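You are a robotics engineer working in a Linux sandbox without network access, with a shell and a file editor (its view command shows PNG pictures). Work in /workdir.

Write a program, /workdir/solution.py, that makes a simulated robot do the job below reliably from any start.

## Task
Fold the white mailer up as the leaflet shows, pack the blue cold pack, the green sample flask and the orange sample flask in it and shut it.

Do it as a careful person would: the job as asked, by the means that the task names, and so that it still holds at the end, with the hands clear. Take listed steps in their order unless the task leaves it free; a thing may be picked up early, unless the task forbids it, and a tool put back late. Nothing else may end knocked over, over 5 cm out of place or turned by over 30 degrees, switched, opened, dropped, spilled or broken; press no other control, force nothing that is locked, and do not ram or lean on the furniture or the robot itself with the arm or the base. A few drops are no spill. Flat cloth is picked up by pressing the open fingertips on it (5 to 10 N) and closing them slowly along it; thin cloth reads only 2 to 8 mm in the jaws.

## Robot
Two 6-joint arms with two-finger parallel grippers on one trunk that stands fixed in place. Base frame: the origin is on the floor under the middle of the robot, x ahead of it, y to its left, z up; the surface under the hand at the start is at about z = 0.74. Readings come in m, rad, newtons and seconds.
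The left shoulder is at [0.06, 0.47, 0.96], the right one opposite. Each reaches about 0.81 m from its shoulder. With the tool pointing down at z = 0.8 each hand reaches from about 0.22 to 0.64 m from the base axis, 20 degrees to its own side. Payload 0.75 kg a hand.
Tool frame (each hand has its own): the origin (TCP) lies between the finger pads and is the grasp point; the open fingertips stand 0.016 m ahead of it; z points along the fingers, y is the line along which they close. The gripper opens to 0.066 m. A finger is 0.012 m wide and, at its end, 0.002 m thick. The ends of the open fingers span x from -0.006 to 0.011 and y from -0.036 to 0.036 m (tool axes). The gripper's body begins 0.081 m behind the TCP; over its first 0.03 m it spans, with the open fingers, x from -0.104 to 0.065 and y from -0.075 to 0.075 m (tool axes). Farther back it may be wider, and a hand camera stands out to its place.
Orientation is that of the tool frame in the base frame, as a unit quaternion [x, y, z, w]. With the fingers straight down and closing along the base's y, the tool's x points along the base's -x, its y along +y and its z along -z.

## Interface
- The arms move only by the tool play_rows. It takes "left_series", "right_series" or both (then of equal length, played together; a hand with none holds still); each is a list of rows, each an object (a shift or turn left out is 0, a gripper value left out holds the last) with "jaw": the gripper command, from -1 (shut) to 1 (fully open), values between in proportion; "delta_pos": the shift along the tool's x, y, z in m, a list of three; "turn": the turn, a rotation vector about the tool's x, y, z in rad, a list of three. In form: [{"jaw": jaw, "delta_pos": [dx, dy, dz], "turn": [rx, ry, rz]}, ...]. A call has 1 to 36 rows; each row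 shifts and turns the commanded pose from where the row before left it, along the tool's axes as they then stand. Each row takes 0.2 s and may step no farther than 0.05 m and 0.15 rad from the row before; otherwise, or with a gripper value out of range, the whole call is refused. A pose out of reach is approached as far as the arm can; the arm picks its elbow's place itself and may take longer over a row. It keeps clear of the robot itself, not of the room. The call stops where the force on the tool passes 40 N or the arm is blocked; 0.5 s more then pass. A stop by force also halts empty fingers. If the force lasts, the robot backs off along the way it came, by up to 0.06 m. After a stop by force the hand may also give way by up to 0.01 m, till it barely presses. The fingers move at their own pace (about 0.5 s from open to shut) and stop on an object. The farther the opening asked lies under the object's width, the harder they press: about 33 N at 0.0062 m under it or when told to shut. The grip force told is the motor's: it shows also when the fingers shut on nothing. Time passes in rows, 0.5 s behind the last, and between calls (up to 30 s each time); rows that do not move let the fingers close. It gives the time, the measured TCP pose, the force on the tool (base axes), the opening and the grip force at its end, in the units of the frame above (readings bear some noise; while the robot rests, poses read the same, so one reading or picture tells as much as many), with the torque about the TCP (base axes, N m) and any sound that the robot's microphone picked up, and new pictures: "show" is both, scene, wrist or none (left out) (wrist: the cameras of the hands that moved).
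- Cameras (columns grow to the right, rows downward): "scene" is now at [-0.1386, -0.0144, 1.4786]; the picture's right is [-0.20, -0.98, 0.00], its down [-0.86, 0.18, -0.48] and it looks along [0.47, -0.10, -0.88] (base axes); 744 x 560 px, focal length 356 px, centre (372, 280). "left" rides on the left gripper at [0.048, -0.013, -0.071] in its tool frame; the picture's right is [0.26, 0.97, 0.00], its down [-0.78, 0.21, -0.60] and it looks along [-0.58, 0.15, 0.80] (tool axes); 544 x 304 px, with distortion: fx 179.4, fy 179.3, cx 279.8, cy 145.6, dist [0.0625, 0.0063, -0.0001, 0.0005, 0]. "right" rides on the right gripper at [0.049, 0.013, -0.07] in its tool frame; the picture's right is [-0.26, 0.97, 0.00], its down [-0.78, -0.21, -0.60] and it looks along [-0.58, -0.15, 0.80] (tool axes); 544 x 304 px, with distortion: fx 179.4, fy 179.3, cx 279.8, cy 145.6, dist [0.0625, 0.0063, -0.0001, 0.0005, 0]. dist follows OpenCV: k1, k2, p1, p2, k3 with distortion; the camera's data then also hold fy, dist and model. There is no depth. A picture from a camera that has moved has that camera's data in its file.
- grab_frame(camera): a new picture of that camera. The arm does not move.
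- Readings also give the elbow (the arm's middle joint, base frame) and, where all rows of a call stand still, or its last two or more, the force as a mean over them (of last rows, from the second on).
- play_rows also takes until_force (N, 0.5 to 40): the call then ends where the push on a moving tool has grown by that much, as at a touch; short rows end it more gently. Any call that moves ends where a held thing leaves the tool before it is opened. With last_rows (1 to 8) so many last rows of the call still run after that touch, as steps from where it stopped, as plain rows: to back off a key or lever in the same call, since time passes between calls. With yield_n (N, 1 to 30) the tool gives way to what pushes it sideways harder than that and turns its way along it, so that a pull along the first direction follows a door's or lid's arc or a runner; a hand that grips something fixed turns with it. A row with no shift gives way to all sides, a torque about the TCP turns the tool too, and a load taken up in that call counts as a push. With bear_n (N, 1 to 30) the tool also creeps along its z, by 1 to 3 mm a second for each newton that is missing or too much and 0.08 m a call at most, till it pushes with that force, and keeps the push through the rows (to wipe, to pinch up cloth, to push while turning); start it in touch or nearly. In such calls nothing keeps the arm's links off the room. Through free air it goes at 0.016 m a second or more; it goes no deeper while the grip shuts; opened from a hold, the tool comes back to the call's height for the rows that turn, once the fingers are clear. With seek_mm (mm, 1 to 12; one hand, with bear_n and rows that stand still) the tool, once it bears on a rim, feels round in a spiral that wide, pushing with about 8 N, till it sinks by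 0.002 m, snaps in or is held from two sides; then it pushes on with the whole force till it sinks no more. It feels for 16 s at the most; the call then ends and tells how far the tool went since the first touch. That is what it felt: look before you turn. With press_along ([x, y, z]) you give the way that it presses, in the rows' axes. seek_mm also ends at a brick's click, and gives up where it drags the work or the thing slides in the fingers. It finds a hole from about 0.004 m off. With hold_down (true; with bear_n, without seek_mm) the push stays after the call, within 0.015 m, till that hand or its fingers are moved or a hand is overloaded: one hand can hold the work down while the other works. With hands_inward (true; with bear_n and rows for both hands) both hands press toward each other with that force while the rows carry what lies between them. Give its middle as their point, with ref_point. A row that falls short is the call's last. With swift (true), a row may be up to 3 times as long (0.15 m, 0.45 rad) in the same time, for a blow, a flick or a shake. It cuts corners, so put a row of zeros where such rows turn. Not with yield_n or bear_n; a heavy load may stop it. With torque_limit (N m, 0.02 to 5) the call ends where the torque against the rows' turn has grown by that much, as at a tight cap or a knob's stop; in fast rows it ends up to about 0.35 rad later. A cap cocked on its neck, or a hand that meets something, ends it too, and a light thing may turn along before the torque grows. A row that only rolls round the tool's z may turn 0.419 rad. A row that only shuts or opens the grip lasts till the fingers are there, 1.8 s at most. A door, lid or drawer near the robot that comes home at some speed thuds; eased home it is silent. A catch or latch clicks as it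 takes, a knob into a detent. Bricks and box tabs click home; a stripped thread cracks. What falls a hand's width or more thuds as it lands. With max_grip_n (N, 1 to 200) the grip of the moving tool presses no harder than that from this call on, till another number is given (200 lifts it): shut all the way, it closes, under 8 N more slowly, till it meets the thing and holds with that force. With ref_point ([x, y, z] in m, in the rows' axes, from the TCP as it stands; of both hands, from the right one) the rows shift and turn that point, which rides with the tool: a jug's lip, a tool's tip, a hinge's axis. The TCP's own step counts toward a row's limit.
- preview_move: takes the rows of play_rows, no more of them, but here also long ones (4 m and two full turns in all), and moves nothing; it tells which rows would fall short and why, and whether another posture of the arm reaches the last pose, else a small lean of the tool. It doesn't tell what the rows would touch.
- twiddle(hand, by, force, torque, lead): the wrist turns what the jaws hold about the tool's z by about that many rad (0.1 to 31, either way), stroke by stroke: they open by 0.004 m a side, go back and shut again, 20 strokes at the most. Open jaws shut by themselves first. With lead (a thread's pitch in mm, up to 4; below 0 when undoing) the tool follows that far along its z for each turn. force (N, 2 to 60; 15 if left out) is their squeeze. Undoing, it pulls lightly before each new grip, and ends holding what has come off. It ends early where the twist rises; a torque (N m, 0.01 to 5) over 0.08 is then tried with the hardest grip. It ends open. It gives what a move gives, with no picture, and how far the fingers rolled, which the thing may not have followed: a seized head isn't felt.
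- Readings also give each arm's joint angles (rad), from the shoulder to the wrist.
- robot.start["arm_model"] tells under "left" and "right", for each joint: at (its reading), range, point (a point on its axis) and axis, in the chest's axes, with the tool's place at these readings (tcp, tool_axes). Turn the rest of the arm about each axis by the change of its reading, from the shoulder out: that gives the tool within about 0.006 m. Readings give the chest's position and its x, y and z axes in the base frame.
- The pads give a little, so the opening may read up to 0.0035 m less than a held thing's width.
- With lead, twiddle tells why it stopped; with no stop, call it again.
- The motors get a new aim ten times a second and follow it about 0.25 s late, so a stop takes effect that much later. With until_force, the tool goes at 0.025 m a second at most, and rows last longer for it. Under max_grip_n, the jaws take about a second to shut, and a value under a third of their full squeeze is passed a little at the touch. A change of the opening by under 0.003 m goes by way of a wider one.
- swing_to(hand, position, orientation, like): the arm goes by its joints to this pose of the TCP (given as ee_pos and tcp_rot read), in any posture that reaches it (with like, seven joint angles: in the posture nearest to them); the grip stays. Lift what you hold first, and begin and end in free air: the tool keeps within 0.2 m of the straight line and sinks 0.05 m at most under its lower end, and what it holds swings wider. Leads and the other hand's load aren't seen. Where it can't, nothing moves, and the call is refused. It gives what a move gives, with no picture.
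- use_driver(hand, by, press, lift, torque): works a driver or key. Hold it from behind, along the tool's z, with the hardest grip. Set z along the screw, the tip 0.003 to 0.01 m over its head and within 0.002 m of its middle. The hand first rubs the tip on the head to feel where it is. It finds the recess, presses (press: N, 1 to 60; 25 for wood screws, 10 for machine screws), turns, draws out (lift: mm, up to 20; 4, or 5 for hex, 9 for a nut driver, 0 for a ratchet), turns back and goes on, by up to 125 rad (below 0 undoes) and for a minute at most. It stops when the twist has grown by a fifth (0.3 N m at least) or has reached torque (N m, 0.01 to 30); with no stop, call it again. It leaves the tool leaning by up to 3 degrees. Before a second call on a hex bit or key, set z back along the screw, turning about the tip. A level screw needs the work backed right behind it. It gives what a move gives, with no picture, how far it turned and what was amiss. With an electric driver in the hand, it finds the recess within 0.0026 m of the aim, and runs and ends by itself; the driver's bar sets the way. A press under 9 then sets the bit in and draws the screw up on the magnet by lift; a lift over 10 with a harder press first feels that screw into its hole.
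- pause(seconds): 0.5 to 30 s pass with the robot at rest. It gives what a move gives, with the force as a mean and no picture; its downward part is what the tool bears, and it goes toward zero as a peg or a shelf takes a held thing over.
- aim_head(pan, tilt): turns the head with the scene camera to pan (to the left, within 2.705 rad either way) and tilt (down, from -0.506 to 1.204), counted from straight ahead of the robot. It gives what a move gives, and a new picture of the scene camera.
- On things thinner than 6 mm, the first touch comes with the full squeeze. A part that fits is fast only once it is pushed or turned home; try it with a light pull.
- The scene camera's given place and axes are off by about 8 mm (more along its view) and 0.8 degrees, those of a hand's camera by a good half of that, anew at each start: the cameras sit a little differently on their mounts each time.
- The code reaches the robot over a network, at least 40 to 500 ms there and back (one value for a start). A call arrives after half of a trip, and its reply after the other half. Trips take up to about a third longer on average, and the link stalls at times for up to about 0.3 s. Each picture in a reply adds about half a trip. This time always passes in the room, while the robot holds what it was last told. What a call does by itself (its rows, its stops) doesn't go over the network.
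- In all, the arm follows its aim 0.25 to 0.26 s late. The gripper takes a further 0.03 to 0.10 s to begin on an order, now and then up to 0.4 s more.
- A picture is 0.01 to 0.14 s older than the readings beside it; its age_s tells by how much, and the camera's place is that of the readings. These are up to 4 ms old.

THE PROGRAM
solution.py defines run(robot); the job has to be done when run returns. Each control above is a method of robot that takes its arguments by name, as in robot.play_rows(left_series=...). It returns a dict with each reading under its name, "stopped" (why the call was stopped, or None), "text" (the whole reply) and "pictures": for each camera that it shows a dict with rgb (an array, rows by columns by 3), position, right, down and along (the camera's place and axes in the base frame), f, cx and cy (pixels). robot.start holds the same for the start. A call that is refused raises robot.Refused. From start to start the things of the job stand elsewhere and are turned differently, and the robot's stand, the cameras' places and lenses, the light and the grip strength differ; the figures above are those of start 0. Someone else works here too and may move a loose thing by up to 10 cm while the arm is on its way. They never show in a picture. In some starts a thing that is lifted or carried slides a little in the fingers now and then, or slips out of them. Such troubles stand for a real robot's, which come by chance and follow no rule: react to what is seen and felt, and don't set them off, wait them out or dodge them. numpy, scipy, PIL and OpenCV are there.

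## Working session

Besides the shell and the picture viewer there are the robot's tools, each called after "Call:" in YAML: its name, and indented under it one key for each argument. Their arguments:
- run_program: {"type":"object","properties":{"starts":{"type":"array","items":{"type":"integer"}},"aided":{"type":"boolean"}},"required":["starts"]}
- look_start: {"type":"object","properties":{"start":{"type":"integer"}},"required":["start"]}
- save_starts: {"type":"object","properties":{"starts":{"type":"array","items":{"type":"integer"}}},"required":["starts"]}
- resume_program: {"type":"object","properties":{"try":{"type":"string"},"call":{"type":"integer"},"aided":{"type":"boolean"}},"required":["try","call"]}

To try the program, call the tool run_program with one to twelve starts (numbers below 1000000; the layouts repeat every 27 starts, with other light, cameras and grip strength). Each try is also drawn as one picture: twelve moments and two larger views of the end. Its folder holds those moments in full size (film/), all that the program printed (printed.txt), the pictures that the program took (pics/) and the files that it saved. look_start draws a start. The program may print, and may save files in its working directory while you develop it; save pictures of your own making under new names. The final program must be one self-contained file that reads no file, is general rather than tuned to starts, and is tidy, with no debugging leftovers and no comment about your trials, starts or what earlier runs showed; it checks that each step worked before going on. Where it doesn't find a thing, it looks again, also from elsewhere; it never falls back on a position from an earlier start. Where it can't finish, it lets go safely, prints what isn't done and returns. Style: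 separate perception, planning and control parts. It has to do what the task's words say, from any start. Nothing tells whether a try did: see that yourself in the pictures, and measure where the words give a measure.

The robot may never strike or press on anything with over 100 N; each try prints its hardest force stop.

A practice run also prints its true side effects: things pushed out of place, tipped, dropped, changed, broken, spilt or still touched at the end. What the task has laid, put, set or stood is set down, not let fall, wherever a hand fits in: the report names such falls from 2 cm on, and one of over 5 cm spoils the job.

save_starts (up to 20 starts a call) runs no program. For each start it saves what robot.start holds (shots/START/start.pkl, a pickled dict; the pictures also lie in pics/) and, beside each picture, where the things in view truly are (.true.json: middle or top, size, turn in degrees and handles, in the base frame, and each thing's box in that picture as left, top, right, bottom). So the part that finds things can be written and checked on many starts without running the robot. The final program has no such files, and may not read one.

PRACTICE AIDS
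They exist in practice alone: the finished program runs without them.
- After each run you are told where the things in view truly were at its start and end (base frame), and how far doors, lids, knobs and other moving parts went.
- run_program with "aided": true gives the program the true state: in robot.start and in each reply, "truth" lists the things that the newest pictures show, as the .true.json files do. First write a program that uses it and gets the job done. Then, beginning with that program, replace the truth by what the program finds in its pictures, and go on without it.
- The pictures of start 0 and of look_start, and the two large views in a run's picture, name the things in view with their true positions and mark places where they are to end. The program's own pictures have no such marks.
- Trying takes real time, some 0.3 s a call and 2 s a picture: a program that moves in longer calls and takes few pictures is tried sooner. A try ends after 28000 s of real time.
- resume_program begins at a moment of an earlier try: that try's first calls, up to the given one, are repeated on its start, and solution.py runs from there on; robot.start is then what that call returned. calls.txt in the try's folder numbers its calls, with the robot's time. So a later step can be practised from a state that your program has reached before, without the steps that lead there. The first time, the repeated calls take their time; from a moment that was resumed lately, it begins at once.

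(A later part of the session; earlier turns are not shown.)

```bash
cd /workdir; cat src/6_job.py
```

```text
# ----------------------------------------------------------------------------------------
# The job
# ----------------------------------------------------------------------------------------

FRONT_WALL = "the upright front wall"
FINISHED_WALL = {"outer": 90, "top": 89, "inner": 90, "front ear": 90, "back ear": 90}


def of_side(side, values):
    return {f"{side} {crease}": value for crease, value in values.items()}


class Bench:
    """What is known of the table, and the skills that all steps of the job share."""

    def __init__(self, robot):
        self.rig = Rig(robot)
        self.arms = self.rig.arms
        self.left, self.right = self.arms["left"], self.arms["right"]
        self.mailer, self.last_seen, self.tracker, self.palettes = None, None, None, {}

    @property
    def place(self):
        return self.mailer.place

    def bodies(self):
        return self.left.parts() + self.right.parts()

    def expect(self, folds=(), place=None):
        self.mailer = self.mailer.with_folds(dict(folds)).at(self.place if place is None else place)

    def look(self, doubts=(), slack=6):
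        """Find the mailer's place and the folds in doubt. It may also be as it was last seen, or lie farther off."""
        doubts, view, bodies = dict(doubts), self.rig.view("scene"), self.bodies()

        def fit(guess, slack, widening=1):
            spreads = {"place": slack, **{crease: widening * doubt for crease, doubt in doubts.items()}}
            seen, misfit = self.tracker.locate(view, bodies, guess, spreads)
            return misfit, guess.with_folds({crease: seen.folds[crease] for crease in doubts}).at(seen.place)

        first, others = fit(self.mailer, slack), []
        if first[0] > 0.006:
            others.append(fit(self.last_seen.at(self.place), slack))
        if min(misfit for misfit, _ in (first, *others)) > 0.03:
            rough = fit(fit(self.mailer, 45, 1.5)[1], 15, 1.5)[1]
            others.append(fit(rough, 6))
        misfit, seen = min([first, *(other for other in others if other[0] < first[0] / 2)], key=lambda fit: fit[0])
        require(misfit < 0.3, "the mailer does not look as it should")
        self.mailer = self.last_seen = seen

    def space(self, arm, jaw):
        return Space(arm, self.right if arm is self.left else self.left, self.mailer, jaw)

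    def travel(self, arm, pose, jaw=None, within=None):
        """Bring a hand to a pose through free air."""
        for q in self.space(arm, max(arm.width, jaw or 0)).route(pose):
            arm.swing(q, jaw)
        arm.wait()
        self.rig.move(within)

    def rest(self, *arms):
        for arm in arms:
            if np.linalg.norm(gap(arm.goal, REST[arm.hand])) > 0.02:
                self.travel(arm, REST[arm.hand], OPEN)

    def views(self, arms):
        """Views of the table by camera: from the head, and then from elsewhere with the given free hands."""
        yield "scene", self.rig.view("scene")
        self.rest(*arms)
        yield "scene", self.rig.view("scene")
        for arm in arms:
            for pose in LOOKOUTS[arm.hand]:
                if self.space(arm, OPEN).room(pose) > Space.WANTED:
                    self.travel(arm, pose, OPEN)
                    yield arm.hand, self.rig.view(arm.hand)
            self.rest(arm)

    def find(self, item):
        """Where an item lies on the table."""
        for camera, view in self.views([arm for arm in self.arms.values() if not arm.holds]):
            place = spot_item(view, self.palettes[camera], item)
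            if place is not None:
                return place
        raise Trouble(f"{item.name} is not to be seen")

    def confirm(self, arm, item, place, pose):
        """Look at an item from close above the pose meant for it. Gives its place or None, and if it is as expected."""
        self.travel(arm, shifted(pose, 0.06 * Z + 0.03 * unit(pose[:3, 0] * [1, 1, 0])), OPEN)
        near = spot_item(self.rig.view(arm.hand), self.palettes[arm.hand], item)
        return near, near is not None and np.linalg.norm((near - place)[:2]) < 0.02

    def pinch(self, arm, what, thinnest=1.0, thickest=5.0, force=FULL_GRIP):
        arm.wait(2, SHUT)
        self.rig.act(max_grip_n=force)
        arm.holds = what
        self.check_grip(arm, thinnest, thickest)

    def check_grip(self, arm, thinnest=1.0, thickest=5.0):
        require(thinnest < arm.width < thickest, f"the {arm.hand} hand has no proper hold of {arm.holds}")

    def let_go(self, arm, back=0.06):
        """Ease off, open the jaws a little and draw the fingers back."""
        arm.bear(NONE).wait(1, min(arm.width + 25, OPEN))
        arm.holds, arm.pushing_point = None, TIP
        for way in (-arm.goal[:3, 2], Z):
            if arm.chain.joints(shifted(arm.goal, back * way), arm.goal_q)[1] < MM:
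                arm.shift(back * way)
                break
        self.rig.act(max_grip_n=FULL_GRIP)

    def stand_clear(self, *arms):
        """Have some hands let go, whatever state they are in, and bring them to rest."""
        for arm in self.arms.values():
            arm.drop_rows()
        for step, arm in itertools.product((self.let_go, self.rest), arms):
            for _ in range(2):
                try:
                    step(arm)
                    break
                except Trouble:
                    arm.drop_rows()


class Job(Bench):
    """The steps of the job. Each takes the holds that it needs, so that it can be begun afresh."""

    def __init__(self, robot):
        super().__init__(robot)
        self.loose, self.handled, self.flicks = [], [], 0

    def steps(self):
        return [("find the flat mailer", self.survey),
                ("make room for the folding", self.make_room),
                ("take hold of the blank", self.take_handle),
                ("fold up the back wall", self.fold_back),
                ("fold up the front wall", self.fold_front),
                ("fold the left wall over its ears", self.fold_left_wall),
                ("fold the right wall over its ears", self.fold_right_wall),
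                *((f"pack {item.name}", lambda item=item: self.pack(item)) for item in ITEMS),
                ("fold the lid's wings", self.fold_wings),
                ("tuck the flap in and shut the lid", self.shut)]

    def attempt(self, step):
        """Do a step, beginning afresh after trouble. Returns the last trouble if it never worked."""
        for tries in range(5):
            try:
                if tries and self.tracker:
                    self.look({crease: 20 for crease in self.loose}, slack=15)
                return step()
            except (Trouble, ArithmeticError, ValueError, cv2.error) as trouble:
                complaint = trouble
                propping = tries < 3 and self.right.holds == FRONT_WALL and 1 < self.right.width < 5
                self.stand_clear(*([self.left] if propping else self.arms.values()))
        return complaint

    def run(self):
        steps = self.steps()
        for index, (_, step) in enumerate(steps):
            complaint = self.attempt(step)
            if complaint:
                print(f"Stopped, since {complaint}. Not done:", "; ".join(name for name, _ in steps[index:]))
                return
        print("The mailer is folded, packed and shut.")

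    def survey(self):
        """Find the flat blank, and true up the arms and the scene camera against it."""
        rig, self.mailer, self.tracker = self.rig, None, None
        self.rest(self.left, self.right)
        sightings = (spot_blank(view) for _, view in self.views([self.right]))
        place = next((place for place, match in sightings if match > 0.45), None)
        require(place is not None, "the flat mailer is not to be seen")
        self.rest(self.right)
        view = rig.view("scene")
        survey = Survey({hand: arm.chain for hand, arm in self.arms.items()}, rig.mounts, view.pose, place)
        survey.add("scene", None, *sight_on_blank(view, place, (6, 4, 3, 2, 2))[:2])
        for arm in self.arms.values():
            sights = []
            for pose in SURVEY_POSES[arm.hand]:
                self.travel(arm, pose)
                view = rig.view(arm.hand)
                view.pose, knowledge, count = sight_on_blank(view, survey.place, (25, 25, 16, 16, 10, 6, 4, 3, 3))
                if count > 70:
                    sights.append((count, Palette(view, Mailer(survey.place))))
                    survey.add(arm.hand, arm.q, view.pose, knowledge)
            require(len(sights) > 2, f"the {arm.hand} hand's camera does not find the flat mailer")
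            self.palettes[arm.hand] = max(sights, key=lambda sight: sight[0])[1]
            self.rest(arm)
        rig.scene_pose, self.mailer = survey.scene_pose, Mailer(survey.place)
        view = rig.view("scene")
        self.palettes["scene"] = Palette(view, self.mailer)
        tracker = Tracker(view, self.bodies(), self.palettes["scene"], self.mailer)
        seen, misfit = tracker.locate(view, self.bodies(), self.mailer, {})
        require(misfit < 0.05 and close_to(seen.place, self.place, 5, 2), "the flat mailer has been moved")
        self.tracker, self.last_seen = tracker, self.mailer

    def drag(self, item, to, enough, place=None):
        """Draw an item along the table under two fingertips till enough(place) holds. Returns its place."""
        for _ in range(6):
            place = self.find(item) if place is None else place
            if enough(place):
                return place
            for arm in sorted(self.arms.values(), key=lambda arm: np.linalg.norm(place[:2] - arm.chain.shoulder[:2])):
                poses = self.space(arm, 28).drag(place[:2], np.array(to))
                if poses:
                    break
            require(poses, f"{item.name} lies out of reach")
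            self.rest(self.right if arm is self.left else self.left)
            near, as_expected = self.confirm(arm, item, place, poses[0])
            if as_expected:
                first = shifted(poses[0], (near - place) * [1, 1, 0])
                arm.line(shifted(first, 8 * MM * Z), jaw=28)
                self.rig.move(within=4)
                self.rig.press(arm.line(first, 0.04).bear(-4 * Z), 8)
                arm.line(poses[1], 0.08).bear(NONE).shift(0.06 * Z)
                self.rig.act()
            place = None if as_expected else near
            self.rest(arm)
        raise Trouble(f"{item.name} would not be drawn aside")

    def make_room(self):
        for item in ITEMS:
            self.drag(item, PARKING[item], lambda place: np.linalg.norm(place[:2] - PARKING[item]) < 0.015
                      or not in_the_way(item, place, self.mailer))

    def draw_along(self, to, presses):
        """Draw the mailer along the table under fingertips that press on it, and stay on it."""
        presses = {self.arms[hand]: press for hand, press in presses.items()}
        self.look()
        for arm, (u, v, jaw, *how) in presses.items():
            self.travel(arm, over(self.place, u, v, 60, *how), jaw)
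        self.look()
        for arm, (u, v, jaw, *how) in presses.items():
            arm.line(over(self.place, u, v, 15, *how)).line(over(self.place, u, v, 3, *how), 0.05)
            self.rig.press(arm.bear(-8 * Z, rows=2), 10)
        for _ in range(4):
            if close_to(self.place, to, 13, 3.5):
                return
            for arm in presses:
                arm.line(moved(self.place, to) @ arm.goal, rows=8)
            self.rig.act()
            self.expect(place=(self.place + 3 * np.array(to)) / 4)
            self.look(slack=15)
        require(close_to(self.place, to, 30, 8), "the mailer does not follow the fingers")

    def bring_blank(self):
        """Both hands draw the flat blank into place, and the right one holds it down there."""
        self.draw_along(BACK_PLACE, ON_FLAT_BLANK)
        self.rig.press(self.right, 17)
        self.left.bear(NONE).shift(0.04 * Z)
        self.rig.act()
        self.look()

    def feel_table(self, pose, force):
        """Set the left hand's outer fingertip down on the table. Returns the height that it reads there."""
        left = self.left
        left.line(shifted(pose, 6 * MM * Z))
        self.rig.move(within=3)
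        left.pushing_point = fingertip(1)
        self.rig.press(left.line(pose, 0.04).bear(-4 * Z), force, 2.5)
        return (carry(left.pose, fingertip(1))[2] - TABLE) / MM

    def flick_left_end(self, lift):
        """Lift the blank's left end by friction and lower it again: its crease then leaves a gap under it."""
        left, place, inward = self.left, self.place, axis(self.place, -Y)
        self.travel(left, at_left_end(place, 0, 6.5, 40), OPEN)
        floor = self.feel_table(at_left_end(place, 0, 6.5, 0), 9)
        left.line(at_left_end(place, 0, 0, floor), 0.04, push=left.push + 7 * inward)
        self.rig.act()
        for start, end in ((0, lift), (lift, lift / 4)):
            for fold in between(start, end, int(abs(end - start) / 4) + 1):
                left.line(at_left_end(place, fold, 0, floor), push=5 * turn(np.cross(inward, Z), -fold) @ inward)
            self.rig.act()
        left.line(at_left_end(place, fold, 2.5, floor), push=NONE, rows=3)
        left.line(at_left_end(place, fold, 10.5, floor), 0.05)
        self.rig.act()

    def take_handle(self):
        """Get a finger under the blank's left end and pinch it."""
        left = self.left
        if left.holds == "the blank's end":
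            return
        flat = self.mailer.folds["left outer"] + self.mailer.folds["left top"] + self.mailer.folds["left inner"] < 15
        if flat:
            self.bring_blank()
            self.flicks += 1
            self.flick_left_end(8 + 4 * self.flicks)
            self.look()
        else:
            self.travel(left, under_left_end(self.place, 265, 50, 28), OPEN)
        place, inward = self.place, axis(self.place, -Y)
        floor = self.feel_table(under_left_end(place, 257, 0, 28), 8)
        for pose, push in ((under_left_end(place, 246, floor, 28), left.push + 3 * inward),
                           (under_left_end(place, 243, 12, 36), 2 * inward), (handle_grip(place, 42), inward)):
            left.line(pose, 0.04, push=push)
            self.rig.act()
        left.pushing_point, self.loose = TIP, list(HANDLE_FOLDS)
        require(left.miss() < 7 * MM, "the finger did not get under the blank's end")
        self.pinch(left.wait(1, 33).bear(NONE), "the blank's end")
        self.expect(HANDLE_FOLDS)
        if flat:
            self.let_go(self.right, 0.08)
        left.line(handle_grip(place))

    def slide_by_handle(self, to):
        self.left.line(shifted(handle_grip(to), 4 * MM * Z), 0.08, push=NONE).line(handle_grip(to))
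        self.rig.act()
        self.check_grip(self.left)
        self.expect(place=to)
        self.look(dict.fromkeys(HANDLE_FOLDS, 10), slack=10)
        require(close_to(self.place, to, 25, 9), "the blank has slipped in the fingers")
< truncated lines 313-437 >
...se is lifted."""
        arm, sign = self.arms[side], SIDES[side]
        if self.is_rolled(side) and self.mailer.folds[f"{side} outer"] > 75:
            return self.travel(arm, *wall_strokes(self.place, sign, WALL_STRADDLING)[0][0])
        self.rig.clicks = 0
        if self.is_rolled(side):
            rolling = wall_strokes(self.place, sign, WALL_ROLLING_AGAIN)
            self.travel(arm, *rolling[0][0])
        else:
            rolling = wall_strokes(self.place, sign, WALL_TIPPING[side] + WALL_ROLLING)
        for stroke in rolling + wall_strokes(self.place, sign, WALL_LOWERING):
            self.rig.follow(arm, [stroke], 0.06)
            for _ in range(4):
                if arm.goal[2, 3] > TABLE + 0.085 and arm.miss() > 10 * MM:
                    arm.shift(5 * MM * Z)
                    self.rig.act()
            require(arm.miss() < 18 * MM, f"the {side} wall does not roll over")
        self.expect(of_side(side, {"outer": 90, "top": 75, "inner": 85, "front ear": 90, "back ear": 90}))
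        self.look({"back": 4})

    def lock_wall(self, side):
        """Squeeze a rolled wall shut and draw its inner panel down till the tabs click into the floor."""
        arm, sign, rig = self.arms[side], SIDES[side], self.rig
        rig.follow(arm, wall_strokes(self.place, sign, WALL_SEATING), 0.05)
        stroke, squeezes = 22 * MM * Z, [13, 17, 21, 25]
        arm.wait(4, SHUT)
        rig.act(max_grip_n=5)
        for ease in (4, 4, 4, 6, 3, 4):
            if rig.clicks > 1:
                break
            if arm.width > 10.5 and squeezes:
                # The tabs have stuck on the floor short of their slots: lift them a little.
                arm.wait(1, SHUT).shift(stroke, speed=0.02)
                rig.act(max_grip_n=squeezes.pop(0))
                arm.wait(1, SHUT)
            else:
                arm.wait(2, 18).shift(stroke, speed=0.04)
                rig.act()
                arm.wait(4, SHUT)
            arm.shift(-stroke, speed=0.015)
            rig.act(max_grip_n=ease)
        arm.wait(2, 45).shift(0.09 * Z)
        rig.act(max_grip_n=FULL_GRIP)
        self.expect(of_side(side, FINISHED_WALL))
        self.check_wall(side)
        for v in (88.5, 86, 83.5):
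            ridge = over(self.place, -5, sign * v, 77, 180)
            arm.line(shifted(ridge, 23 * MM * Z), jaw=SHUT).line(shifted(ridge, 9 * MM * Z), 0.05)
            rig.move(within=2)
            rig.press(arm.line(ridge, 0.03), 24)
            arm.bear(NONE).shift(0.03 * Z)
        rig.act()
        self.check_wall(side)
        require(rig.clicks, f"the {side} wall's tabs have not clicked home")

    def check_wall(self, side):
        self.look(of_side(side, {"outer": 12, "top": 12, "inner": 12}))
        require(self.mailer.folds[f"{side} outer"] > 78, f"the {side} wall has sprung back")
        self.expect(of_side(side, FINISHED_WALL))

    def fold_left_wall(self):
        self.take_front()
        self.loose = ["front", "back", *of_side("left", FINISHED_WALL)]
        self.lean_front(0)
        self.rig.act()
        if self.is_rolled("left"):
            self.slide_by_front(LEFT_WALL_PLACE)
        else:
            self.raise_left_wall()
        self.lean_front(4)
        self.rig.act()
        self.roll_wall("left")
        self.lock_wall("left")

    def lean_front(self, degrees):
        """Queue the right hand's move to hold the front wall leaning out by so much, and the mailer down."""
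        right, crease = self.right, axis(self.place, Y)
        lean = -np.degrees(gap(front_grip(self.place, 92, lean=20), right.goal)[3:] @ crease)
        right.line(about(spot(self.place, -59, 0, 1.5), crease, lean - degrees) @ right.goal, push=-8 * Z, rows=3)

    def raise_left_wall(self):
        """Fold the ears in and raise the wall; the front wall leans out meanwhile to lift its ear clear."""
        left = self.left
        if self.mailer.folds["left outer"] < 30:
            self.slide_by_front(FRONT_PLACE)
            self.fold_ears("left")
            self.travel(left, *wall_strokes(self.place, 1, WALL_APPROACH)[0][0])
            self.check_ears("left")
            raising = wall_strokes(self.place, 1, WALL_APPROACH[1:] + WALL_RAISING + WALL_RAISED["left"])
        else:
            raising = wall_strokes(self.place, 1, WALL_RAISING[1:] + WALL_RAISED["left"])
            self.travel(left, *raising[0][0])
        self.lean_front(11)
        self.rig.follow(left, raising)
        self.lean_front(0)
        self.rig.act()
        self.expect(of_side("left", {"outer": 68, "top": 4, "inner": 22}))
        self.look(of_side("left", {"outer": 12, "top": 6, "inner": 15}))
        require(self.mailer.folds["left outer"] > 50, "the left wall did not rise")
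        self.slide_by_front(LEFT_WALL_PLACE, left)
        self.rig.follow(left, back_righting(self.place))
        self.expect({"back": 88})
        self.look({"back": 5, "left outer": 12})

    def slide_by_front(self, to, *along):
        """Slide the mailer by its front wall, while the other hand may go along with it."""
        right, push = self.right, self.right.push
        for _ in range(2):
            if close_to(self.place, to, 20, 6):
                return
            motion = moved(self.place, to)
            right.bear(0.4 * push)
            for arm in (right, *along):
                arm.wait(1 - len(arm.rows)).line(motion @ arm.goal, 0.06)
            right.bear(push)
            self.rig.act()
            self.check_grip(right)
            self.expect(place=to)
            self.look(slack=12)

    def take_wall(self, side):
        """Grip a finished side wall from above."""
        arm = self.arms[side]
        if arm.holds != f"the {side} wall":
            self.travel(arm, wall_grip(self.place, SIDES[side], 105), 40)
            self.look()
            arm.line(wall_grip(self.place, SIDES[side], 95)).line(wall_grip(self.place, SIDES[side]), 0.08)
            self.rig.move(within=3)
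            self.pinch(arm, f"the {side} wall", 5, 14, force=20)

    def slide_by_wall(self, side, to, push=NONE):
        arm, grip = self.arms[side], wall_grip(to, SIDES[side])
        arm.shift(3 * MM * Z, push=NONE).line(shifted(grip, 3 * MM * Z), 0.09).line(grip, push=push)
        self.rig.act()
        self.check_grip(arm, 5, 14)
        self.expect(place=to)
        self.look(slack=10)
        require(close_to(self.place, to, 20, 8), "the box has slipped in the fingers")

    def fold_right_wall(self):
        left, right = self.left, self.right
        self.take_wall("left")
        self.loose = list(of_side("right", FINISHED_WALL))
        if right.holds:
            self.let_go(right)
            self.travel(right, shifted(right.goal, 0.03 * Z - 0.1 * Y))
        if self.is_rolled("right"):
            self.slide_by_wall("left", RIGHT_WALL_PLACE, -5 * Z)
        else:
            self.raise_right_wall()
        self.roll_wall("right")
        self.lock_wall("right")
        self.expect({"front": 84, "back": 86.5})
        self.let_go(left, 0.07)
        self.rest(left)

    def raise_right_wall(self):
        """Fold the ears in and raise the wall; the left hand tips the box to let the fingers under it."""
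        left, right = self.left, self.right
        if self.mailer.folds["right outer"] < 30:
            self.slide_by_wall("left", RIGHT_EARS_PLACE, -5 * Z)
            self.fold_ears("right")
            self.travel(right, *wall_strokes(RIGHT_WALL_PLACE, -1, WALL_APPROACH)[0][0])
            self.slide_by_wall("left", RIGHT_WALL_PLACE)
            self.check_ears("right")
            level = left.goal
            left.line(about(spot(RIGHT_WALL_PLACE, 0, 95, 0), axis(RIGHT_WALL_PLACE, X), -8) @ level, rows=3)
            self.rig.act()
            self.rig.follow(right, wall_strokes(self.place, -1, WALL_APPROACH[1:]), 0.1)
            left.line(level, push=-5 * Z, rows=4)
            raising = wall_strokes(self.place, -1, WALL_RAISING + WALL_RAISED["right"])
        else:
            self.slide_by_wall("left", RIGHT_WALL_PLACE, -5 * Z)
            raising = wall_strokes(self.place, -1, WALL_RAISING[1:] + WALL_RAISED["right"])
            self.travel(right, *raising[0][0])
        self.rig.follow(right, raising)
        self.expect(of_side("right", {"outer": 82, "top": 3, "inner": 3}))
        self.look(of_side("right", {"outer": 12, "top": 12, "inner": 12}))
        require(self.mailer.folds["right outer"] > 60, "the right wall did not rise")

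    def bring_box(self, to):
        self.look()
        if not close_to(self.place, to, 20, 8):
            self.take_wall("right")
            self.slide_by_wall("right", to)
            self.let_go(self.right, 0.08)

    def pack(self, item):
        box_place, v, base = BERTHS[item]
        self.loose = ["lid"]
        self.bring_box(box_place)
        if item in self.handled and self.is_packed(item):
            return
        self.pick_up(item)
        try:
            self.set_in(item, v, base)
        except Trouble:
            self.put_down(item)
            raise
        require(self.is_packed(item), f"{item.name} is not in the box")

    def pick_up(self, item):
        right, near = self.right, None
        for _ in range(4):
            place = self.drag(item, PICKING[item], lambda place: self.space(right, OPEN).grasp(place) is not None, near)
            heading = self.space(right, OPEN).grasp(place)
            near, as_expected = self.confirm(right, item, place, hand_pose([*place[:2], TABLE + 18 * MM], heading))
            if as_expected:
                break
        require(as_expected, f"{item.name} is not where it seemed to be")
        grip = hand_pose([*near[:2], TABLE + 5 * MM], heading + wrap(near[2] - heading, 180))
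        right.line(shifted(grip, 23 * MM * Z))
        self.rig.move(within=2)
        right.line(grip, 0.06)
        self.rig.act()
        self.handled.append(item)
        self.pinch(right, item, item.width / MM - 6, item.width / MM + 4, force=15)

    def set_in(self, item, v, base):
        """Carry the held item low to the box, lift it over the wall and lower it till it lies."""
        right, width = self.right, item.width / MM
        self.look()
        beside = np.copysign(165, carry(inverse(self.mailer.pose()), right.tip)[1])
        right.shift(0.036 * Z, speed=0.05)
        self.travel(right, over(self.place, -12, beside, 42, 180))
        self.check_grip(right, width - 6, width + 4)
        self.look()
        right.line(over(self.place, -12, beside, 104, 180), 0.1).line(over(self.place, -2, v, 104, 180), 0.1)
        self.rig.move(within=2)
        self.check_grip(right, width - 6, width + 4)
        self.rig.lower(right, over(self.place, 1, v, base + 3, 180))
        self.check_grip(right, width - 6, width + 4)
        require(right.tip[2] < TABLE + 50 * MM, f"{item.name} does not go into the box")
        right.wait(2, width + 6).line(over(self.place, 1, v, 110, 180), 0.1)
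        right.holds = None
        self.rig.act(max_grip_n=FULL_GRIP)

    def put_down(self, item):
        """Lay an item that is still in the fingers back on the table."""
        right = self.right
        right.drop_rows()
        if right.width > item.width / MM / 2:
            down = hand_pose([*PICKING[item], TABLE + 4 * MM], 130)
            self.travel(right, shifted(down, 0.06 * Z))
            self.rig.lower(right, down)

    def is_packed(self, item):
        self.travel(self.right, over(self.place, -5, 20, 125, 180), OPEN)
        return shows_in_box(self.rig.view("right"), self.palettes["right"], item, self.mailer)

    def fold_wings(self):
        """Each wing is creased flat against the lid while the other hand holds the lid."""
        left, right = self.left, self.right
        self.loose = ["lid", "left wing", "right wing"]
        self.bring_box(LID_PLACE)
        grip = beside_lid(self.mailer, -1, 1.5, 70, SHUT, 60, 45)
        self.travel(right, shifted(grip, -0.085 * grip[:3, 2]), 50)
        self.look({"lid": 4})
        self.rig.follow(right, [[(beside_lid(self.mailer, -1, 1.5, 70, SHUT, 60, 45), 50)]], 0.1)
        self.pinch(right, "the lid", 1, 10)
        for side, sign in SIDES.items():
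            arm = self.arms[side]
            if arm.holds:
                self.let_go(arm, 0.09)
            self.travel(arm, shifted(beside_lid(self.mailer, sign, *WING_SWEEP[0][0]), 0.02 * Z), SHUT)
            self.look({"lid": 3})
            self.rig.follow(arm, wing_strokes(self.mailer, sign, WING_SWEEP))
            self.rig.follow(arm, wing_strokes(self.mailer, sign, WING_CREASE), 0.04)
            arm.holds = f"the {side} wing"
            self.expect({f"{side} wing": 172})
            self.check_grip(arm, 4.5, 12)
        for side in ("right", "left"):
            arm = self.arms[side]
            self.rig.follow(arm, wing_strokes(self.mailer, SIDES[side], WING_RELEASE), 0.06)
            arm.holds = None
            self.expect({f"{side} wing": 100})
            arm.shift(0.04 * SIDES[side] * Y)
            self.rig.move()

    def shut(self):
        left, right = self.left, self.right
        self.loose = ["lid", "flap"]
        self.travel(left, on_left_wall(self.place, 110), OPEN)
        self.look({"lid": 4, "flap": 6})
        left.line(on_left_wall(self.place, 86), 0.05)
        self.rig.move(within=2)
        self.rig.press(left.line(on_left_wall(self.place, 77), 0.03).bear(-8 * Z), 18)
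        self.crease_flap()
        tuck, shut = tucking(self.mailer)
        self.travel(right, shifted(tuck[0][0][0], 0.03 * Z), OPEN)
        self.rig.follow(right, tuck, 0.06, rows=2)
        left.bear(NONE).shift(0.05 * Z + 0.04 * Y)
        self.expect({"lid": 91, "flap": 88, "left wing": 92, "right wing": 92})
        self.rig.follow(right, shut, 0.06, rows=2)
        self.rig.press(right, 12)
        right.bear(NONE).shift(0.06 * Z, speed=0.03)
        self.rig.act()
        self.rest(left, right)
        self.look({"lid": 15, "flap": 15})
        require(self.mailer.folds["lid"] > 84, "the lid does not stay shut")

    def crease_flap(self):
        right, mailer = self.right, self.mailer
        first = mailer.folds["flap"]
        self.travel(right, shifted(flap_grip(mailer, first), axis(self.place, -0.13 * Y)), 50)
        self.rig.follow(right, [[(flap_grip(mailer, first), 50)]], 0.15)
        self.pinch(right, "the flap")
        for start, end in itertools.pairwise(np.linspace(first, 112, 4)):
            for fold in between(start, end, 4):
                right.line(flap_grip(mailer, fold), push=axis(self.place, X) * np.interp(fold, (0, 20, 110), (0, 1.2, 3)))
            self.rig.act()
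        for fold in between(112, 58, 4):
            right.line(flap_grip(mailer, fold), push=NONE)
        self.rig.act()
        self.check_grip(right)
        right.wait(1, 30).line(flap_grip(mailer, 58, 85))
        right.holds = None
        self.rig.act()
        self.expect({"flap": 58})
        self.look({"lid": 3, "flap": 5})


def run(robot):
    Job(robot).run()
```

```bash
cd /workdir; cat src/5_plan.py
```

```text
# ----------------------------------------------------------------------------------------
# Planning
# ----------------------------------------------------------------------------------------

REST = {"left": hand_pose([0.32, 0.20, 0.96], -30), "right": hand_pose([0.36, -0.45, 0.95], 10)}

# Poses from which the hands' cameras see the flat blank in widely different postures.
SURVEY_POSES = {
    "left": [hand_pose([0.33, -0.13, 0.86], 0, 40, -30), hand_pose([0.33, -0.02, 0.84], -20, 30, -100),
             hand_pose([0.38, 0.00, 0.87], -90), hand_pose([0.41, 0.03, 0.87], 180, 35, -20),
             hand_pose([0.50, -0.04, 0.85], 180, 30, -80)],
    "right": [hand_pose([0.42, -0.28, 0.85], -130, 35, 60), hand_pose([0.41, -0.38, 0.86], 20, 20, 80),
              hand_pose([0.32, -0.12, 0.86], 50, 10, -100), hand_pose([0.40, -0.36, 0.84], 110, 15, -60),
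              hand_pose([0.50, -0.20, 0.86], 170, 5, 30)]}

# Poses from which the hands' cameras overlook the table.
LOOKOUTS = {"left": [hand_pose([0.36, 0.10, 0.95], -20), hand_pose([0.52, 0.08, 0.93], -90, 10, -40),
                     hand_pose([0.34, 0.05, 0.90], -140)],
            "right": [hand_pose([0.42, -0.50, 0.93], 10), hand_pose([0.54, -0.38, 0.93], 90, 10, 10),
                      hand_pose([0.32, -0.45, 0.90], 130)]}

# Where the mailer has to lie for each part of the work to be within the hands' reach.
BACK_PLACE = (0.305, -0.215, 0)
FRONT_PLACE = (0.362, -0.18, 0)
LEFT_WALL_PLACE = (0.305, -0.125, 0)
RIGHT_EARS_PLACE = (0.345, -0.07, 18)
RIGHT_WALL_PLACE = (0.345, -0.06, 3)
PACKING_PLACE = (0.34, -0.28, 0)
LID_PLACE = (0.36, -0.08, 0)

# Where each item is out of the folding's way, and where the right hand can pick it up.
PARKING = {COLD_PACK: (0.415, 0.115), GREEN_FLASK: (0.52, 0.05), ORANGE_FLASK: (0.47, -0.46)}
PICKING = {COLD_PACK: (0.38, -0.02), GREEN_FLASK: (0.38, -0.02), ORANGE_FLASK: (0.47, -0.42)}

# Where the box stands while an item goes in, and the item's v and the height of its underside there.
BERTHS = {COLD_PACK: (PACKING_PLACE, 24, 3), GREEN_FLASK: (PACKING_PLACE, -31, 3), ORANGE_FLASK: (LID_PLACE, 20, 20)}


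def spot(place, u, v, w):
    """A point given in mm in the mailer's frame."""
    return carry(on_table(place), np.array([u, v, w]) * MM)


def axis(place, way):
    return turn(Z, place[2]) @ way


def over(place, u, v, w, heading=0, lean=0, toward=0, point=TIP):
    """A hand's pose, with its point and its bearings given in the mailer's frame."""
    return hand_pose(spot(place, u, v, w), place[2] + heading, lean, place[2] + toward, point)


def on_panel(mailer, panel, position, fingers, jaws, point=TIP):
    """A hand's pose, with its point (mm) and the ways of its fingers and jaws given as in the flat blank."""
    z = unit(fingers)
    y = unit(jaws - z * (jaws @ z))
    rotation = np.stack([np.cross(y, z), y, z], 1)
    return mailer.pose(panel) @ frame(np.array(position) * MM - rotation @ point, rotation)


def moved(place, to):
    """The motion that takes the mailer from one place to another."""
    return on_table(to) @ inverse(on_table(place))


def tipped(place, u, degrees):
    """The motion that tips the mailer about a line across it; its far end rises if degrees are negative."""
    return about(spot(place, u, 0, 0), axis(place, Y), degrees)


# Where fingertips press to draw the mailer along: u, v, the jaws' opening and the hand's heading, lean and toward.
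ON_FLAT_BLANK = {"right": (15, -20, OPEN, 90), "left": (30, 205, SHUT, 0, 20, -135)}
ON_RIGHT_END = {"right": (-10, -200, SHUT, 170)}

# The blank's left end serves as a handle until the front wall stands.

HANDLE_FOLDS = {"left outer": 7, "left top": 14, "left inner": 35}


def at_left_end(place, fold, beyond, w):
    """The outer fingertip against the blank's left end, which it lifts by friction."""
    point = Mailer(place, {"left outer": fold}).point(0, 248.5 + beyond, w, "left outer")
    return hand_pose(point, place[2], 10, place[2] - 90, fingertip(1))


def under_left_end(place, v, w, lean):
    return over(place, 0, v, w, 0, lean, -90, fingertip(1))


def handle_grip(place, fold=50):
    bent = Mailer(place, {"left top": fold / 2, "left inner": fold / 2})
    return hand_pose(bent.point(0, 223, 1.5, "left inner"), place[2], 90 - fold, place[2] - 90)


def under_lid(place, fold, aside=0):
    """Shut fingers that sweep the back wall up from under the lid, with the hand beyond the right wing."""
    holds = [(15, 225, -50, -12, 1), (22, 228, -42, -12, 12), (32, 229, -26, -5, 24), (45, 229, -14, 10, 24),
             (60, 226, -10, 22, 24), (85, 196, -16, 38, 22), (105, 140, -24, 55, 22)]
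    radius, v, slant, inward = blend(fold, holds)
    cos, sin = cos_sin(inward)
    mailer = Mailer(place, {"back": fold})
    jaws = mailer.pose("back")[:3, :3].T @ axis(place, -X)
    return on_panel(mailer, "back", (59 + radius, v - aside, -6), np.r_[-sin, cos * cos_sin(slant)], jaws)


def on_back_wall(place, fold):
    """Shut fingers that bend the back wall past upright, so that it stays up."""
    point = Mailer(place, {"back": fold}).point(125, -15, -2, "back")
    return hand_pose(point, place[2] + 90, np.interp(fold, (110, 142), (45, 17)), place[2] + 180)


def front_grip(place, fold, tip=0, lean=0):
    """A pinch on the front wall, with the mailer tipped back by tip."""
    pinch = on_panel(Mailer(place, {"front": fold}), "front", (-101, -58, 1.5), np.r_[cos_sin(lean), 0], -Z)
    return tipped(place, 59, tip) @ pinch


def sprung_front_grip(place, fold):
    """The pinch on the upright front wall, set down to where that spot is when the wall has sprung back."""
    cos, sin = cos_sin(fold)
    return shifted(front_grip(place, 92, lean=20), axis(place, 42 * MM * np.array([-cos, 0, sin - 1])))


def way_to_front(place):
    """Open jaws pass behind the robot's plate and around the front wall of the tipped mailer."""
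    grip = front_grip(place, 30, 25)
    lower = carry(grip, fingertip(1))
    v = carry(inverse(on_table(place)), lower)[1] / MM
    return [shifted(grip, spot(place, u, v, w) - lower) for u, w in ((-135, 130), (-125, 68), (-100, 62))] + [grip]


# An ear is pushed in by shut fingers. A stroke gives its wall (-1 front, 1 back), the ear's folds at the
# halts and on the way back, the way out as v and w, and then, by the ear's fold, the fingertips' height
# and the hand's heading, lean and toward as for the left side.
FRONT_EAR = (-1, (-35, 90, 158), (122, 83), (60, 40), [(60, 28, -90, 32, -90), (140, 28, -90, 38, -90)])
EAR_STROKES = {
    "left": [FRONT_EAR,
             (1, (-55, 20, 98), (62,), (60, 40), [(0, 27, -95, 49, -96), (50, 27, -95, 49, -90)]),
             (1, (25, 100, 152), (120,), (10, 65), [(55, 42, -158, 34, -42), (100, 30, -158, 34, -42)])],
    "right": [(1, (-50, 20, 100, 160), (124, 85), (60, 40),
               [(-50, 29, -95, 53, -97), (20, 29, -94, 54, -96), (55, 29, -89, 54, -93),
                (100, 37, -82, 54, -90), (130, 37, -62, 52, -72), (158, 37, -48, 54, -63)]),
              FRONT_EAR]}


def ear_stroke(place, sign, wall, halts, way_back, way_out, holds):
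    """The pose from which to begin pushing an ear in, and the strokes that do it and come back out."""
    def at(fold, radius=43, aside=(0, 0)):
        w, heading, lean, toward = blend(fold, holds)
        cos, sin = cos_sin(fold)
        u, v = 59 - radius * sin + 5 * cos, 90 + radius * cos + 5 * sin
        return over(place, wall * u, sign * (v + aside[0]), w + aside[1], sign * heading, lean, sign * toward)

    strokes = [[at(halts[0])]]
    strokes += [[at(fold) for fold in between(a, b, (b - a) // 14 + 1)] for a, b in zip(halts, halts[1:])]
    strokes.append([at(fold, 48) for fold in way_back] + [at(way_back[-1], 48, way_out)])
    return at(halts[0], aside=(60, 40)), [[(pose, SHUT) for pose in stroke] for stroke in strokes]


# A side wall is raised and rolled over by the fingertip that ends up inside the box. A step gives that fingertip's v and w,
# the hand's lean inward, the jaws' opening and the hand's heading as for the right side.
WALL_APPROACH = [[(275, 130, 44, 0, 90)], [(275, 15, 48, 0, 90)], [(228, 15, 48, 0, 90)]]
WALL_RAISING = [[(215, 36, 46, 0, 90)], [(185, 52, 44, 0, 95)], [(160, 54, 42, 0, 100)],
                [(141, 55, 40, 0, 110)], [(123, 67, 36, 0, 130)]]
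WALL_RAISED = {"left": [[(127, 95, 32, 0, 155)]], "right": [[(106, 74, 32, 0, 145)]]}
WALL_TIPPING = {"left": [[(108, 94, 25, 0, 165), (94, 91, 22, 30, 170)], [(80, 89, 20, 34, 175)]],
                "right": [[(108, 100, 25, 0, 165), (94, 99, 22, 30, 170)], [(80, 97, 20, 34, 175)]]}
WALL_ROLLING = [[(73, 81, 18, 32, 180)], [(75, 69, 12, 25, 180)], [(74, 55, 4, 23, 180)]]
WALL_ROLLING_AGAIN = [[(104, 125, 30, 66, 150)], [(104, 76, 30, 66, 150)], [(50, 78, 30, 66, 160)],
                      [(50, 62, 20, 54, 172)], [(58, 46, 8, 40, 180)]]
WALL_LOWERING = [[(66, 36, 0, 31, 180)], [(60, 18, 0, 38, 180)]]
WALL_STRADDLING = [[(64, 110, -3, 46, 180)]]
WALL_SEATING = [[(64, 16, -3, 46, 180)]]


def wall_strokes(place, sign, strokes):
    return [[(over(place, -10, sign * v, w, -sign * heading, lean, -sign * 90, fingertip(sign, jaw)), jaw)
             for v, w, lean, jaw, heading in stroke] for stroke in strokes]


def back_righting(place):
    """One finger draws the back wall upright while the other keeps the left wall up."""
    strokes = [[(30, 152, 92, 45, 0), (100, 152, 100, 48, 66)], [(100, 110, 112, 50, 66)], [(53, 110, 112, 50, 66)],
               [(44, 110, 112, 50, 66)], [(66, 112, 112, 50, 66), (66, 156, 98, 45, 66)], [(0, 156, 92, 42, 0)]]
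    return [[(over(place, u, v, w, -90, lean, -90, fingertip(1, jaw)), jaw) for u, v, w, lean, jaw in stroke]
            for stroke in strokes] + wall_strokes(place, 1, [[(128, 86, 30, 0, 155)]])


def wall_grip(place, sign, w=48):
    """A grip from above on a finished side wall."""
    return over(place, -12, sign * 89.5, w, 180)


def on_left_wall(place, w):
    """Both open fingertips on top of the left wall, with the hand clear of the lid's swing."""
    return over(place, -5, 90, w, 90, 35, -90, TIP - 4 * MM * X)


# A wing is swept round by one finger and creased between both. A step gives that fingertip's way
# ahead of the lid and its v, and the jaws' opening.
WING_SWEEP = [[(-30, 185, 0), (-30, 130, 0)], [(0, 130, 0), (24, 121, 10)], [(39, 107, 40), (45, 88, 66)],
              [(43, 66, 66), (35, 48, 66)]]
WING_CREASE = [[(24, 44, 46), (12, 44, 22), (1.5, 44, 0)], [(1.5, 44, 0)] * 3]
WING_RELEASE = [[(22, 44, 44), (40, 55, 66), (45, 90, 66), (45, 150, 66)]]


def beside_lid(mailer, sign, ahead, v, jaw, height=50, lean=56):
    cos, sin = cos_sin(lean)
    return on_panel(mailer, "lid", (134 + height, sign * v, 1.5 + ahead), (-cos, -sign * sin, 0), -sign * Z,
                    fingertip(-sign, jaw))


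def wing_strokes(mailer, sign, strokes):
    return [[(beside_lid(mailer, sign, *step), step[2]) for step in stroke] for stroke in strokes]


def flap_grip(mailer, fold, radius=33):
    cos, sin = cos_sin(10)
    return on_panel(mailer.with_folds({"flap": fold}), "flap", (249 + radius, -25, 1.5), (-cos, sin, 0), Z)


def tucking(mailer):
    """Strokes in which one finger keeps the flap bent as the other swings the lid down, and then shuts it."""
    def tilted(tilt, flap=0):
        return mailer.with_folds({"back": 87, "lid": tilt + 3, "flap": flap})

    def on_lid(tilt, radius, off):
        return tilted(tilt).point(134 + radius, -30, 1.5 - off, "lid")

    def on_flap(tilt, flap, radius):
        return tilted(tilt, flap).point(249 + radius, -30, -0.5, "flap")

    def jaws(lean):
        return axis(mailer.place, np.insert(cos_sin(lean), 1, 0)) * OPENING

    def span(front, rear):
        way = axis(-mailer.place, rear - front)
        pose = hand_pose((front + rear) / 2, mailer.place[2] + 90, bearing(way[::2]), mailer.place[2])
        return [(pose, np.linalg.norm(way) / MM)]

    first = mailer.folds["back"] + mailer.folds["lid"] - 90, mailer.folds["flap"], 0
    leading = [span(on_flap(tilt, flap, 50), on_flap(tilt, flap, 50) + jaws(lean))
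               for tilt, flap, lean in (first, (12, 68, -5), (28, 78, -8))]
    bending = [span(on_flap(tilt, flap, 48), on_lid(tilt, radius, 1))
               for tilt, flap, radius in ((40, 90, 83), (46, 106, 82), (56, 108, 82), (68, 108, 82))]
    letting, *shutting = [span(on_lid(tilt, radius, 2) - jaws(lean), on_lid(tilt, radius, 2))
                          for tilt, radius, lean in ((70, 84, 25), (80, 92, -8), (90, 92, -8))]
    return leading + bending + [letting], shutting


def surface(parts):
    """Points all over convex parts."""
    shares = np.linspace(0.2, 0.8, 4)[:, None, None]
    pairs = np.array([pair for part in parts for pair in itertools.combinations(part, 2)])
    return np.vstack([*parts, *(shares * pairs[:, 0] + (1 - shares) * pairs[:, 1])])


class Space:
    """The room that is left to one hand among the table, the robot, the mailer and the other hand."""

    WANTED, AMPLE = 0.025, 0.04

    def __init__(self, arm, other, mailer, jaw):
        load = [block((-46, 54), (-28, 28), (-6, 14))] if arm.holds in ITEMS else []
        self.arm, self.mailer, self.body = arm, mailer, surface(hand_parts(np.eye(4), jaw) + load)
        self.other = spatial.cKDTree(surface(other.parts()))
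        corners = {panel: mailer.corners(panel) for panel in PANELS} if mailer else {}
        self.bounds = {panel: (at.min(0) - self.AMPLE, at.max(0) + self.AMPLE) for panel, at in corners.items()}

    def room(self, pose):
        """How far the hand at a pose is from the mailer, the robot's plate and the other arm, if not amply."""
        points = carry(pose, self.body)
        least, most = points.min(0), points.max(0)
        rooms = [self.AMPLE, np.maximum(points[:, 0] - PLATE[-1, 0], points[:, 2] - PLATE[-1, 2]).min(),
                 self.other.query(points[::5], distance_upper_bound=0.06)[0].min() - 0.015]
        rooms += [self.mailer.distance(panel, points).min() for panel, (low, high) in self.bounds.items()
                  if (least < high).all() and (most > low).all()]
        return min(rooms)

    def _rooms(self, pose):
        """The room beside the hand, and that beyond an item's height under it."""
        return np.array([self.room(pose), carry(pose, self.body)[:, 2].min() - TABLE - 0.01])

    def _lack(self, start, end, ends, too_much=np.inf):
        """By how much the room falls short on a swing. It need only grow with the way from the route's ends."""
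        worst, path = 0, np.linspace(start, end, int(abs(end - start).max() / 0.05) + 3)
        for q in itertools.chain(path[2::3], path[1::3], path[::3]):
            pose = self.arm.chain.true_pose(q)
            wanted = np.min([rooms - 4 * MM + 0.1 * np.linalg.norm(pose[:3, 3] - at) for at, rooms in ends], 0)
            worst = max(worst, *(np.minimum(wanted, self.WANTED) - self._rooms(pose)))
            if worst >= too_much:
                break
        return worst

    def route(self, pose):
        """The joint angles by way of which the hand swings to a pose: the shortest way with room enough."""
        chain, side = self.arm.chain, SIDES[self.arm.hand] * Y
        start, end = self.arm.goal_q, chain.posture(pose)
        require(end is not None, f"the {self.arm.hand} hand cannot reach {pose[:3, 3].round(3)}")

        def ways_out(q):
            here = chain.true_pose(q)
            shifts = (-0.07 * here[:3, 2], 0.07 * Z, 0.09 * side + 0.03 * Z, 0.03 * Z - 0.05 * X, 0.15 * Z,
                      0.12 * Z - 0.08 * X, 0.16 * side + 0.12 * Z)
            tries = [chain.joints(shifted(here, by), q) for by in shifts]
            return [q] + [out for out, miss in tries if miss < MM and out[4] > 0.2]

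        def length(way):
            return np.linalg.norm(np.diff(way, axis=0) * [1, 1, 0.7, 0.3, 0.4, 0.2], axis=1).sum()

        ends = [(at[:3, 3], self._rooms(at)) for at in (self.arm.goal, pose)]
        middles = [[], [chain.posture(REST[self.arm.hand])], [chain.posture(shifted(REST[self.arm.hand], 0.09 * Z))]]
        ways = [[start, out, *middle, back, end] for out, middle, back
                in itertools.product(ways_out(start), middles, ways_out(end))]
        ways.sort(key=length)
        for allowed in np.array([1, 6, 12, 18, 24, np.inf]) * MM:
            clear = {}
            for way in ways:
                legs = {(id(a), id(b)): (a, b) for a, b in zip(way, way[1:]) if a is not b}
                for key, leg in legs.items():
                    if key not in clear and all(clear.get(other, True) for other in legs):
                        clear[key] = self._lack(*leg, ends, allowed) < allowed
                if all(clear.get(key) for key in legs):
                    return [b for _, b in legs.values()]

    def grasp(self, place):
        """The heading with which the hand best comes down over an item, or None if it cannot."""
        def merit(heading):
            poses = [hand_pose([*place[:2], TABLE + w * MM], heading) for w in (5, 50, 100)]
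            if any(self.arm.chain.posture(pose) is None for pose in poses) or min(map(self.room, poses)) < 0.015:
                return -np.inf
            return -abs(wrap(heading - 130))

        heading = max((place[2], place[2] + 180), key=merit)
        return heading if np.isfinite(merit(heading)) and place[0] > PLATE[-1, 0] + 0.1 else None

    def drag(self, start, end):
        """The poses in which two fingertips on an item begin and end drawing it toward end, or None."""
        shoulder = self.arm.chain.shoulder[:2]
        away = bearing(start - shoulder)

        def at(position, twist):
            reach = np.linalg.norm(position - shoulder)
            lean = np.interp(reach, (0.55, 0.60, 0.64, 0.67, 0.70, 0.725), (0, 10, 20, 30, 40, 48))
            lean = lean * cos_sin(away) - [np.interp(position[0], (0.2, 0.3), (35, 0)), 0]
            return hand_pose([*position, TABLE + 18 * MM], away + twist, np.linalg.norm(lean), bearing(lean))

        for share in (1, 0.7, 0.4):
            ways = []
            for twist in (0, 45, -45, 90, -90, 135, -135):
                poses = [at(position, twist) for position in (start, start + share * (end - start))]
                if all(self.arm.chain.posture(pose) is not None for pose in poses):
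                    room = min(self.room(shifted(pose, lift * Z)) for pose in poses for lift in (0, 0.04))
                    ways.append((min(room, 0.03) - abs(twist) * MM / 20, poses))
            if ways:
                return max(ways, key=lambda way: way[0])[1]
        return None


def in_the_way(item, place, mailer):
    """Whether an item lies where the blank or a hand has to pass during the folding."""
    points = surface(item.bodies(place))
    blanks = [Mailer(passing) for passing in np.linspace(mailer.place, BACK_PLACE, 3)]
    if min(blank.distance(panel, points).min() for blank in blanks for panel in PANELS) < 0.02:
        return True
    lanes = [(FRONT_PLACE, (-65, 0), (65, 255)), (FRONT_PLACE, (-70, 250), (22, 320)), (BACK_PLACE, (235, -260), (315, 0))]
    for origin, low, high in lanes:
        local = carry(inverse(on_table(origin)), points)[:, :2] / MM
        if ((local > low) & (local < high)).all(1).any():
            return True
    return False
```

```bash
cd /workdir; sed -n 310,440p src/6_job.py
```

```text
        self.expect(place=to)
        self.look(dict.fromkeys(HANDLE_FOLDS, 10), slack=10)
        require(close_to(self.place, to, 25, 9), "the blank has slipped in the fingers")

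    def fold_back(self):
        left, right = self.left, self.right
        self.take_handle()
        self.slide_by_handle(BACK_PLACE)
        fold = self.mailer.folds["back"]
        if fold < 15:
            fold = 15
            self.travel(right, shifted(under_lid(self.place, fold, 110), 0.04 * Z), SHUT)
            left.line(tipped(BACK_PLACE, -134, -16) @ handle_grip(BACK_PLACE), 0.08)
            self.rig.act()
            self.check_grip(left)
            right.line(under_lid(self.place, fold, 60)).line(under_lid(self.place, fold))
            self.rig.move()
        else:
            fold = min(fold - 10, 85)
            self.travel(right, under_lid(self.place, fold, 90), SHUT)
            right.line(under_lid(self.place, fold))
            self.rig.move()
        left.line(handle_grip(BACK_PLACE), 0.08, push=-5 * Z)
        self.rig.act()
        self.loose = [*HANDLE_FOLDS, "back", "lid"]
        self.expect({"back": 50})
        sweep = [[(under_lid(self.place, fold), SHUT) for fold in between(start, end, 6)]
                 for start, end in itertools.pairwise(np.linspace(fold, 100, 4))]
        self.rig.follow(right, sweep, 0.15)
        self.expect({"back": 93, "lid": 7})
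        held = self.place
        self.look({"back": 12, "lid": 8}, slack=10)
        require(self.mailer.folds["back"] > 70, "the back wall did not rise")
        if not close_to(self.place, held, 30, 3):
            # The blank's right end still hangs on the finger, and only seems to be turned.
            self.expect(place=held)
        self.overbend_back()
        self.expect({"back": 90, "lid": -5, "left back ear": -30, "right back ear": -30})
        self.look({"back": 10, "lid": 4, "left back ear": 8, "right back ear": 8}, slack=12)
        require(self.mailer.folds["back"] > 84.5, "the back wall does not stay up")

    def overbend_back(self):
        """Press the back wall far down over the floor, since its crease springs back by a third."""
        right, place = self.right, self.place
        self.rig.follow(right, [[(on_back_wall(place, fold), SHUT) for fold in (115, 128, 142)]], 0.15)
        for _ in range(10):
            more = np.clip(0.85 * (25 - right.force[2]), -12, 16) * right.goal[:3, 2]
            right.bear(right.push + more, rows=2).wait(2)
            self.rig.act()
            if right.tip[2] < TABLE + 25 * MM:
                break
        right.bear(NONE, rows=2)
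        self.rig.follow(right, [[(on_back_wall(place, fold), SHUT) for fold in (128, 110, 90, 75)]], 0.15)

    def fold_front(self):
        left, right = self.left, self.right
        if self.mailer.folds["front"] > 25:
            return self.take_front()
        self.take_handle()
        self.travel(right, over(self.place, 40, -240, 190, 60), OPEN)
        self.slide_by_handle(FRONT_PLACE)
        place = self.place
        above, *way_in = way_to_front(place)
        self.travel(right, over(place, -80, -170, 200, 90, 20), OPEN)
        left.line(tipped(FRONT_PLACE, 59, 25) @ handle_grip(FRONT_PLACE), 0.08)
        self.rig.follow(right, [[(above, OPEN)]], 0.15)
        self.check_grip(left)
        self.rig.follow(right, [[(pose, OPEN) for pose in way_in]], 0.15)
        self.loose = [*HANDLE_FOLDS, "back", "front"]
        self.pinch(right.wait(1, 33), "the front panel")
        for start, end in itertools.pairwise([(30, 25), (45, 18), (65, 10), (92, 0)]):
            for fold, tip in between(start, end, 4):
                right.line(front_grip(place, fold, tip))
                left.line(tipped(FRONT_PLACE, 59, tip) @ handle_grip(FRONT_PLACE))
                keep_in_step(left, right)
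            self.rig.act()
        self.expect({"front": 90})
        left.bear(-4 * Z)
        self.rig.act()
        right.wait(1, SHUT).line(front_grip(place, 92, lean=20), rows=6)
        self.rig.act(max_grip_n=4)
        self.pinch(right, "the front panel")
        self.let_go(left, 0.045)
        self.settle_front()

    def settle_front(self, slack=10):
        self.right.bear(-8 * Z, rows=2)
        self.rig.act()
        self.expect({"front": 90})
        self.look({"front": 5, "back": 6, "left inner": 15}, slack)
        self.check_grip(self.right)
        require(self.mailer.folds["front"] > 78, "the front wall does not stand")
        self.right.holds = FRONT_WALL

    def take_front(self):
        """Pinch the front wall, which has sprung back, and hold it upright again."""
        right = self.right
        if right.holds == FRONT_WALL:
            return
        if self.place[0] < FRONT_PLACE[0] - 0.025:
            self.draw_along((FRONT_PLACE[0], *self.place[1:]), ON_RIGHT_END)
            self.let_go(right)
        self.look({"front": 20})
        grip = sprung_front_grip(self.place, self.mailer.folds["front"])
        self.travel(right, shifted(grip, -0.06 * grip[:3, 2]), OPEN)
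        self.rig.follow(right, [[(grip, OPEN)], [(grip, 24)]], 0.08, rows=2)
        right.line(shifted(grip, (front_grip(self.place, 92, lean=20) - grip)[2, 3] * Z), jaw=SHUT, rows=4)
        self.pinch(right, "the front panel")
        self.settle_front(slack=20)

    def fold_ears(self, side):
        arm = self.arms[side]
        for stroke in EAR_STROKES[side]:
            start, strokes = ear_stroke(self.place, SIDES[side], *stroke)
            self.travel(arm, start, SHUT)
            self.rig.follow(arm, strokes)
            self.expect({f"{side} {'back' if stroke[0] > 0 else 'front'} ear": 75})

    def check_ears(self, side):
        ears = of_side(side, {"front ear": 25, "back ear": 25})
        self.look({**ears, "back": 6, f"{side} inner": 12})
        require(min(self.mailer.folds[ear] for ear in ears) > 40, f"a {side} ear is not folded in")

    def is_rolled(self, side):
        return self.mailer.folds[f"{side} top"] + self.mailer.folds[f"{side} inner"] > 75

    def roll_wall(self, side):
        """Roll a raised side wall over its ears and down. A finger that catches on its crease is lifted."""
        arm, sign = self.arms[side], SIDES[side]
        if self.is_rolled(side) and self.mailer.folds[f"{side} outer"] > 75:
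            return self.travel(arm, *wall_strokes(self.place, sign, WALL_STRADDLING)[0][0])
```

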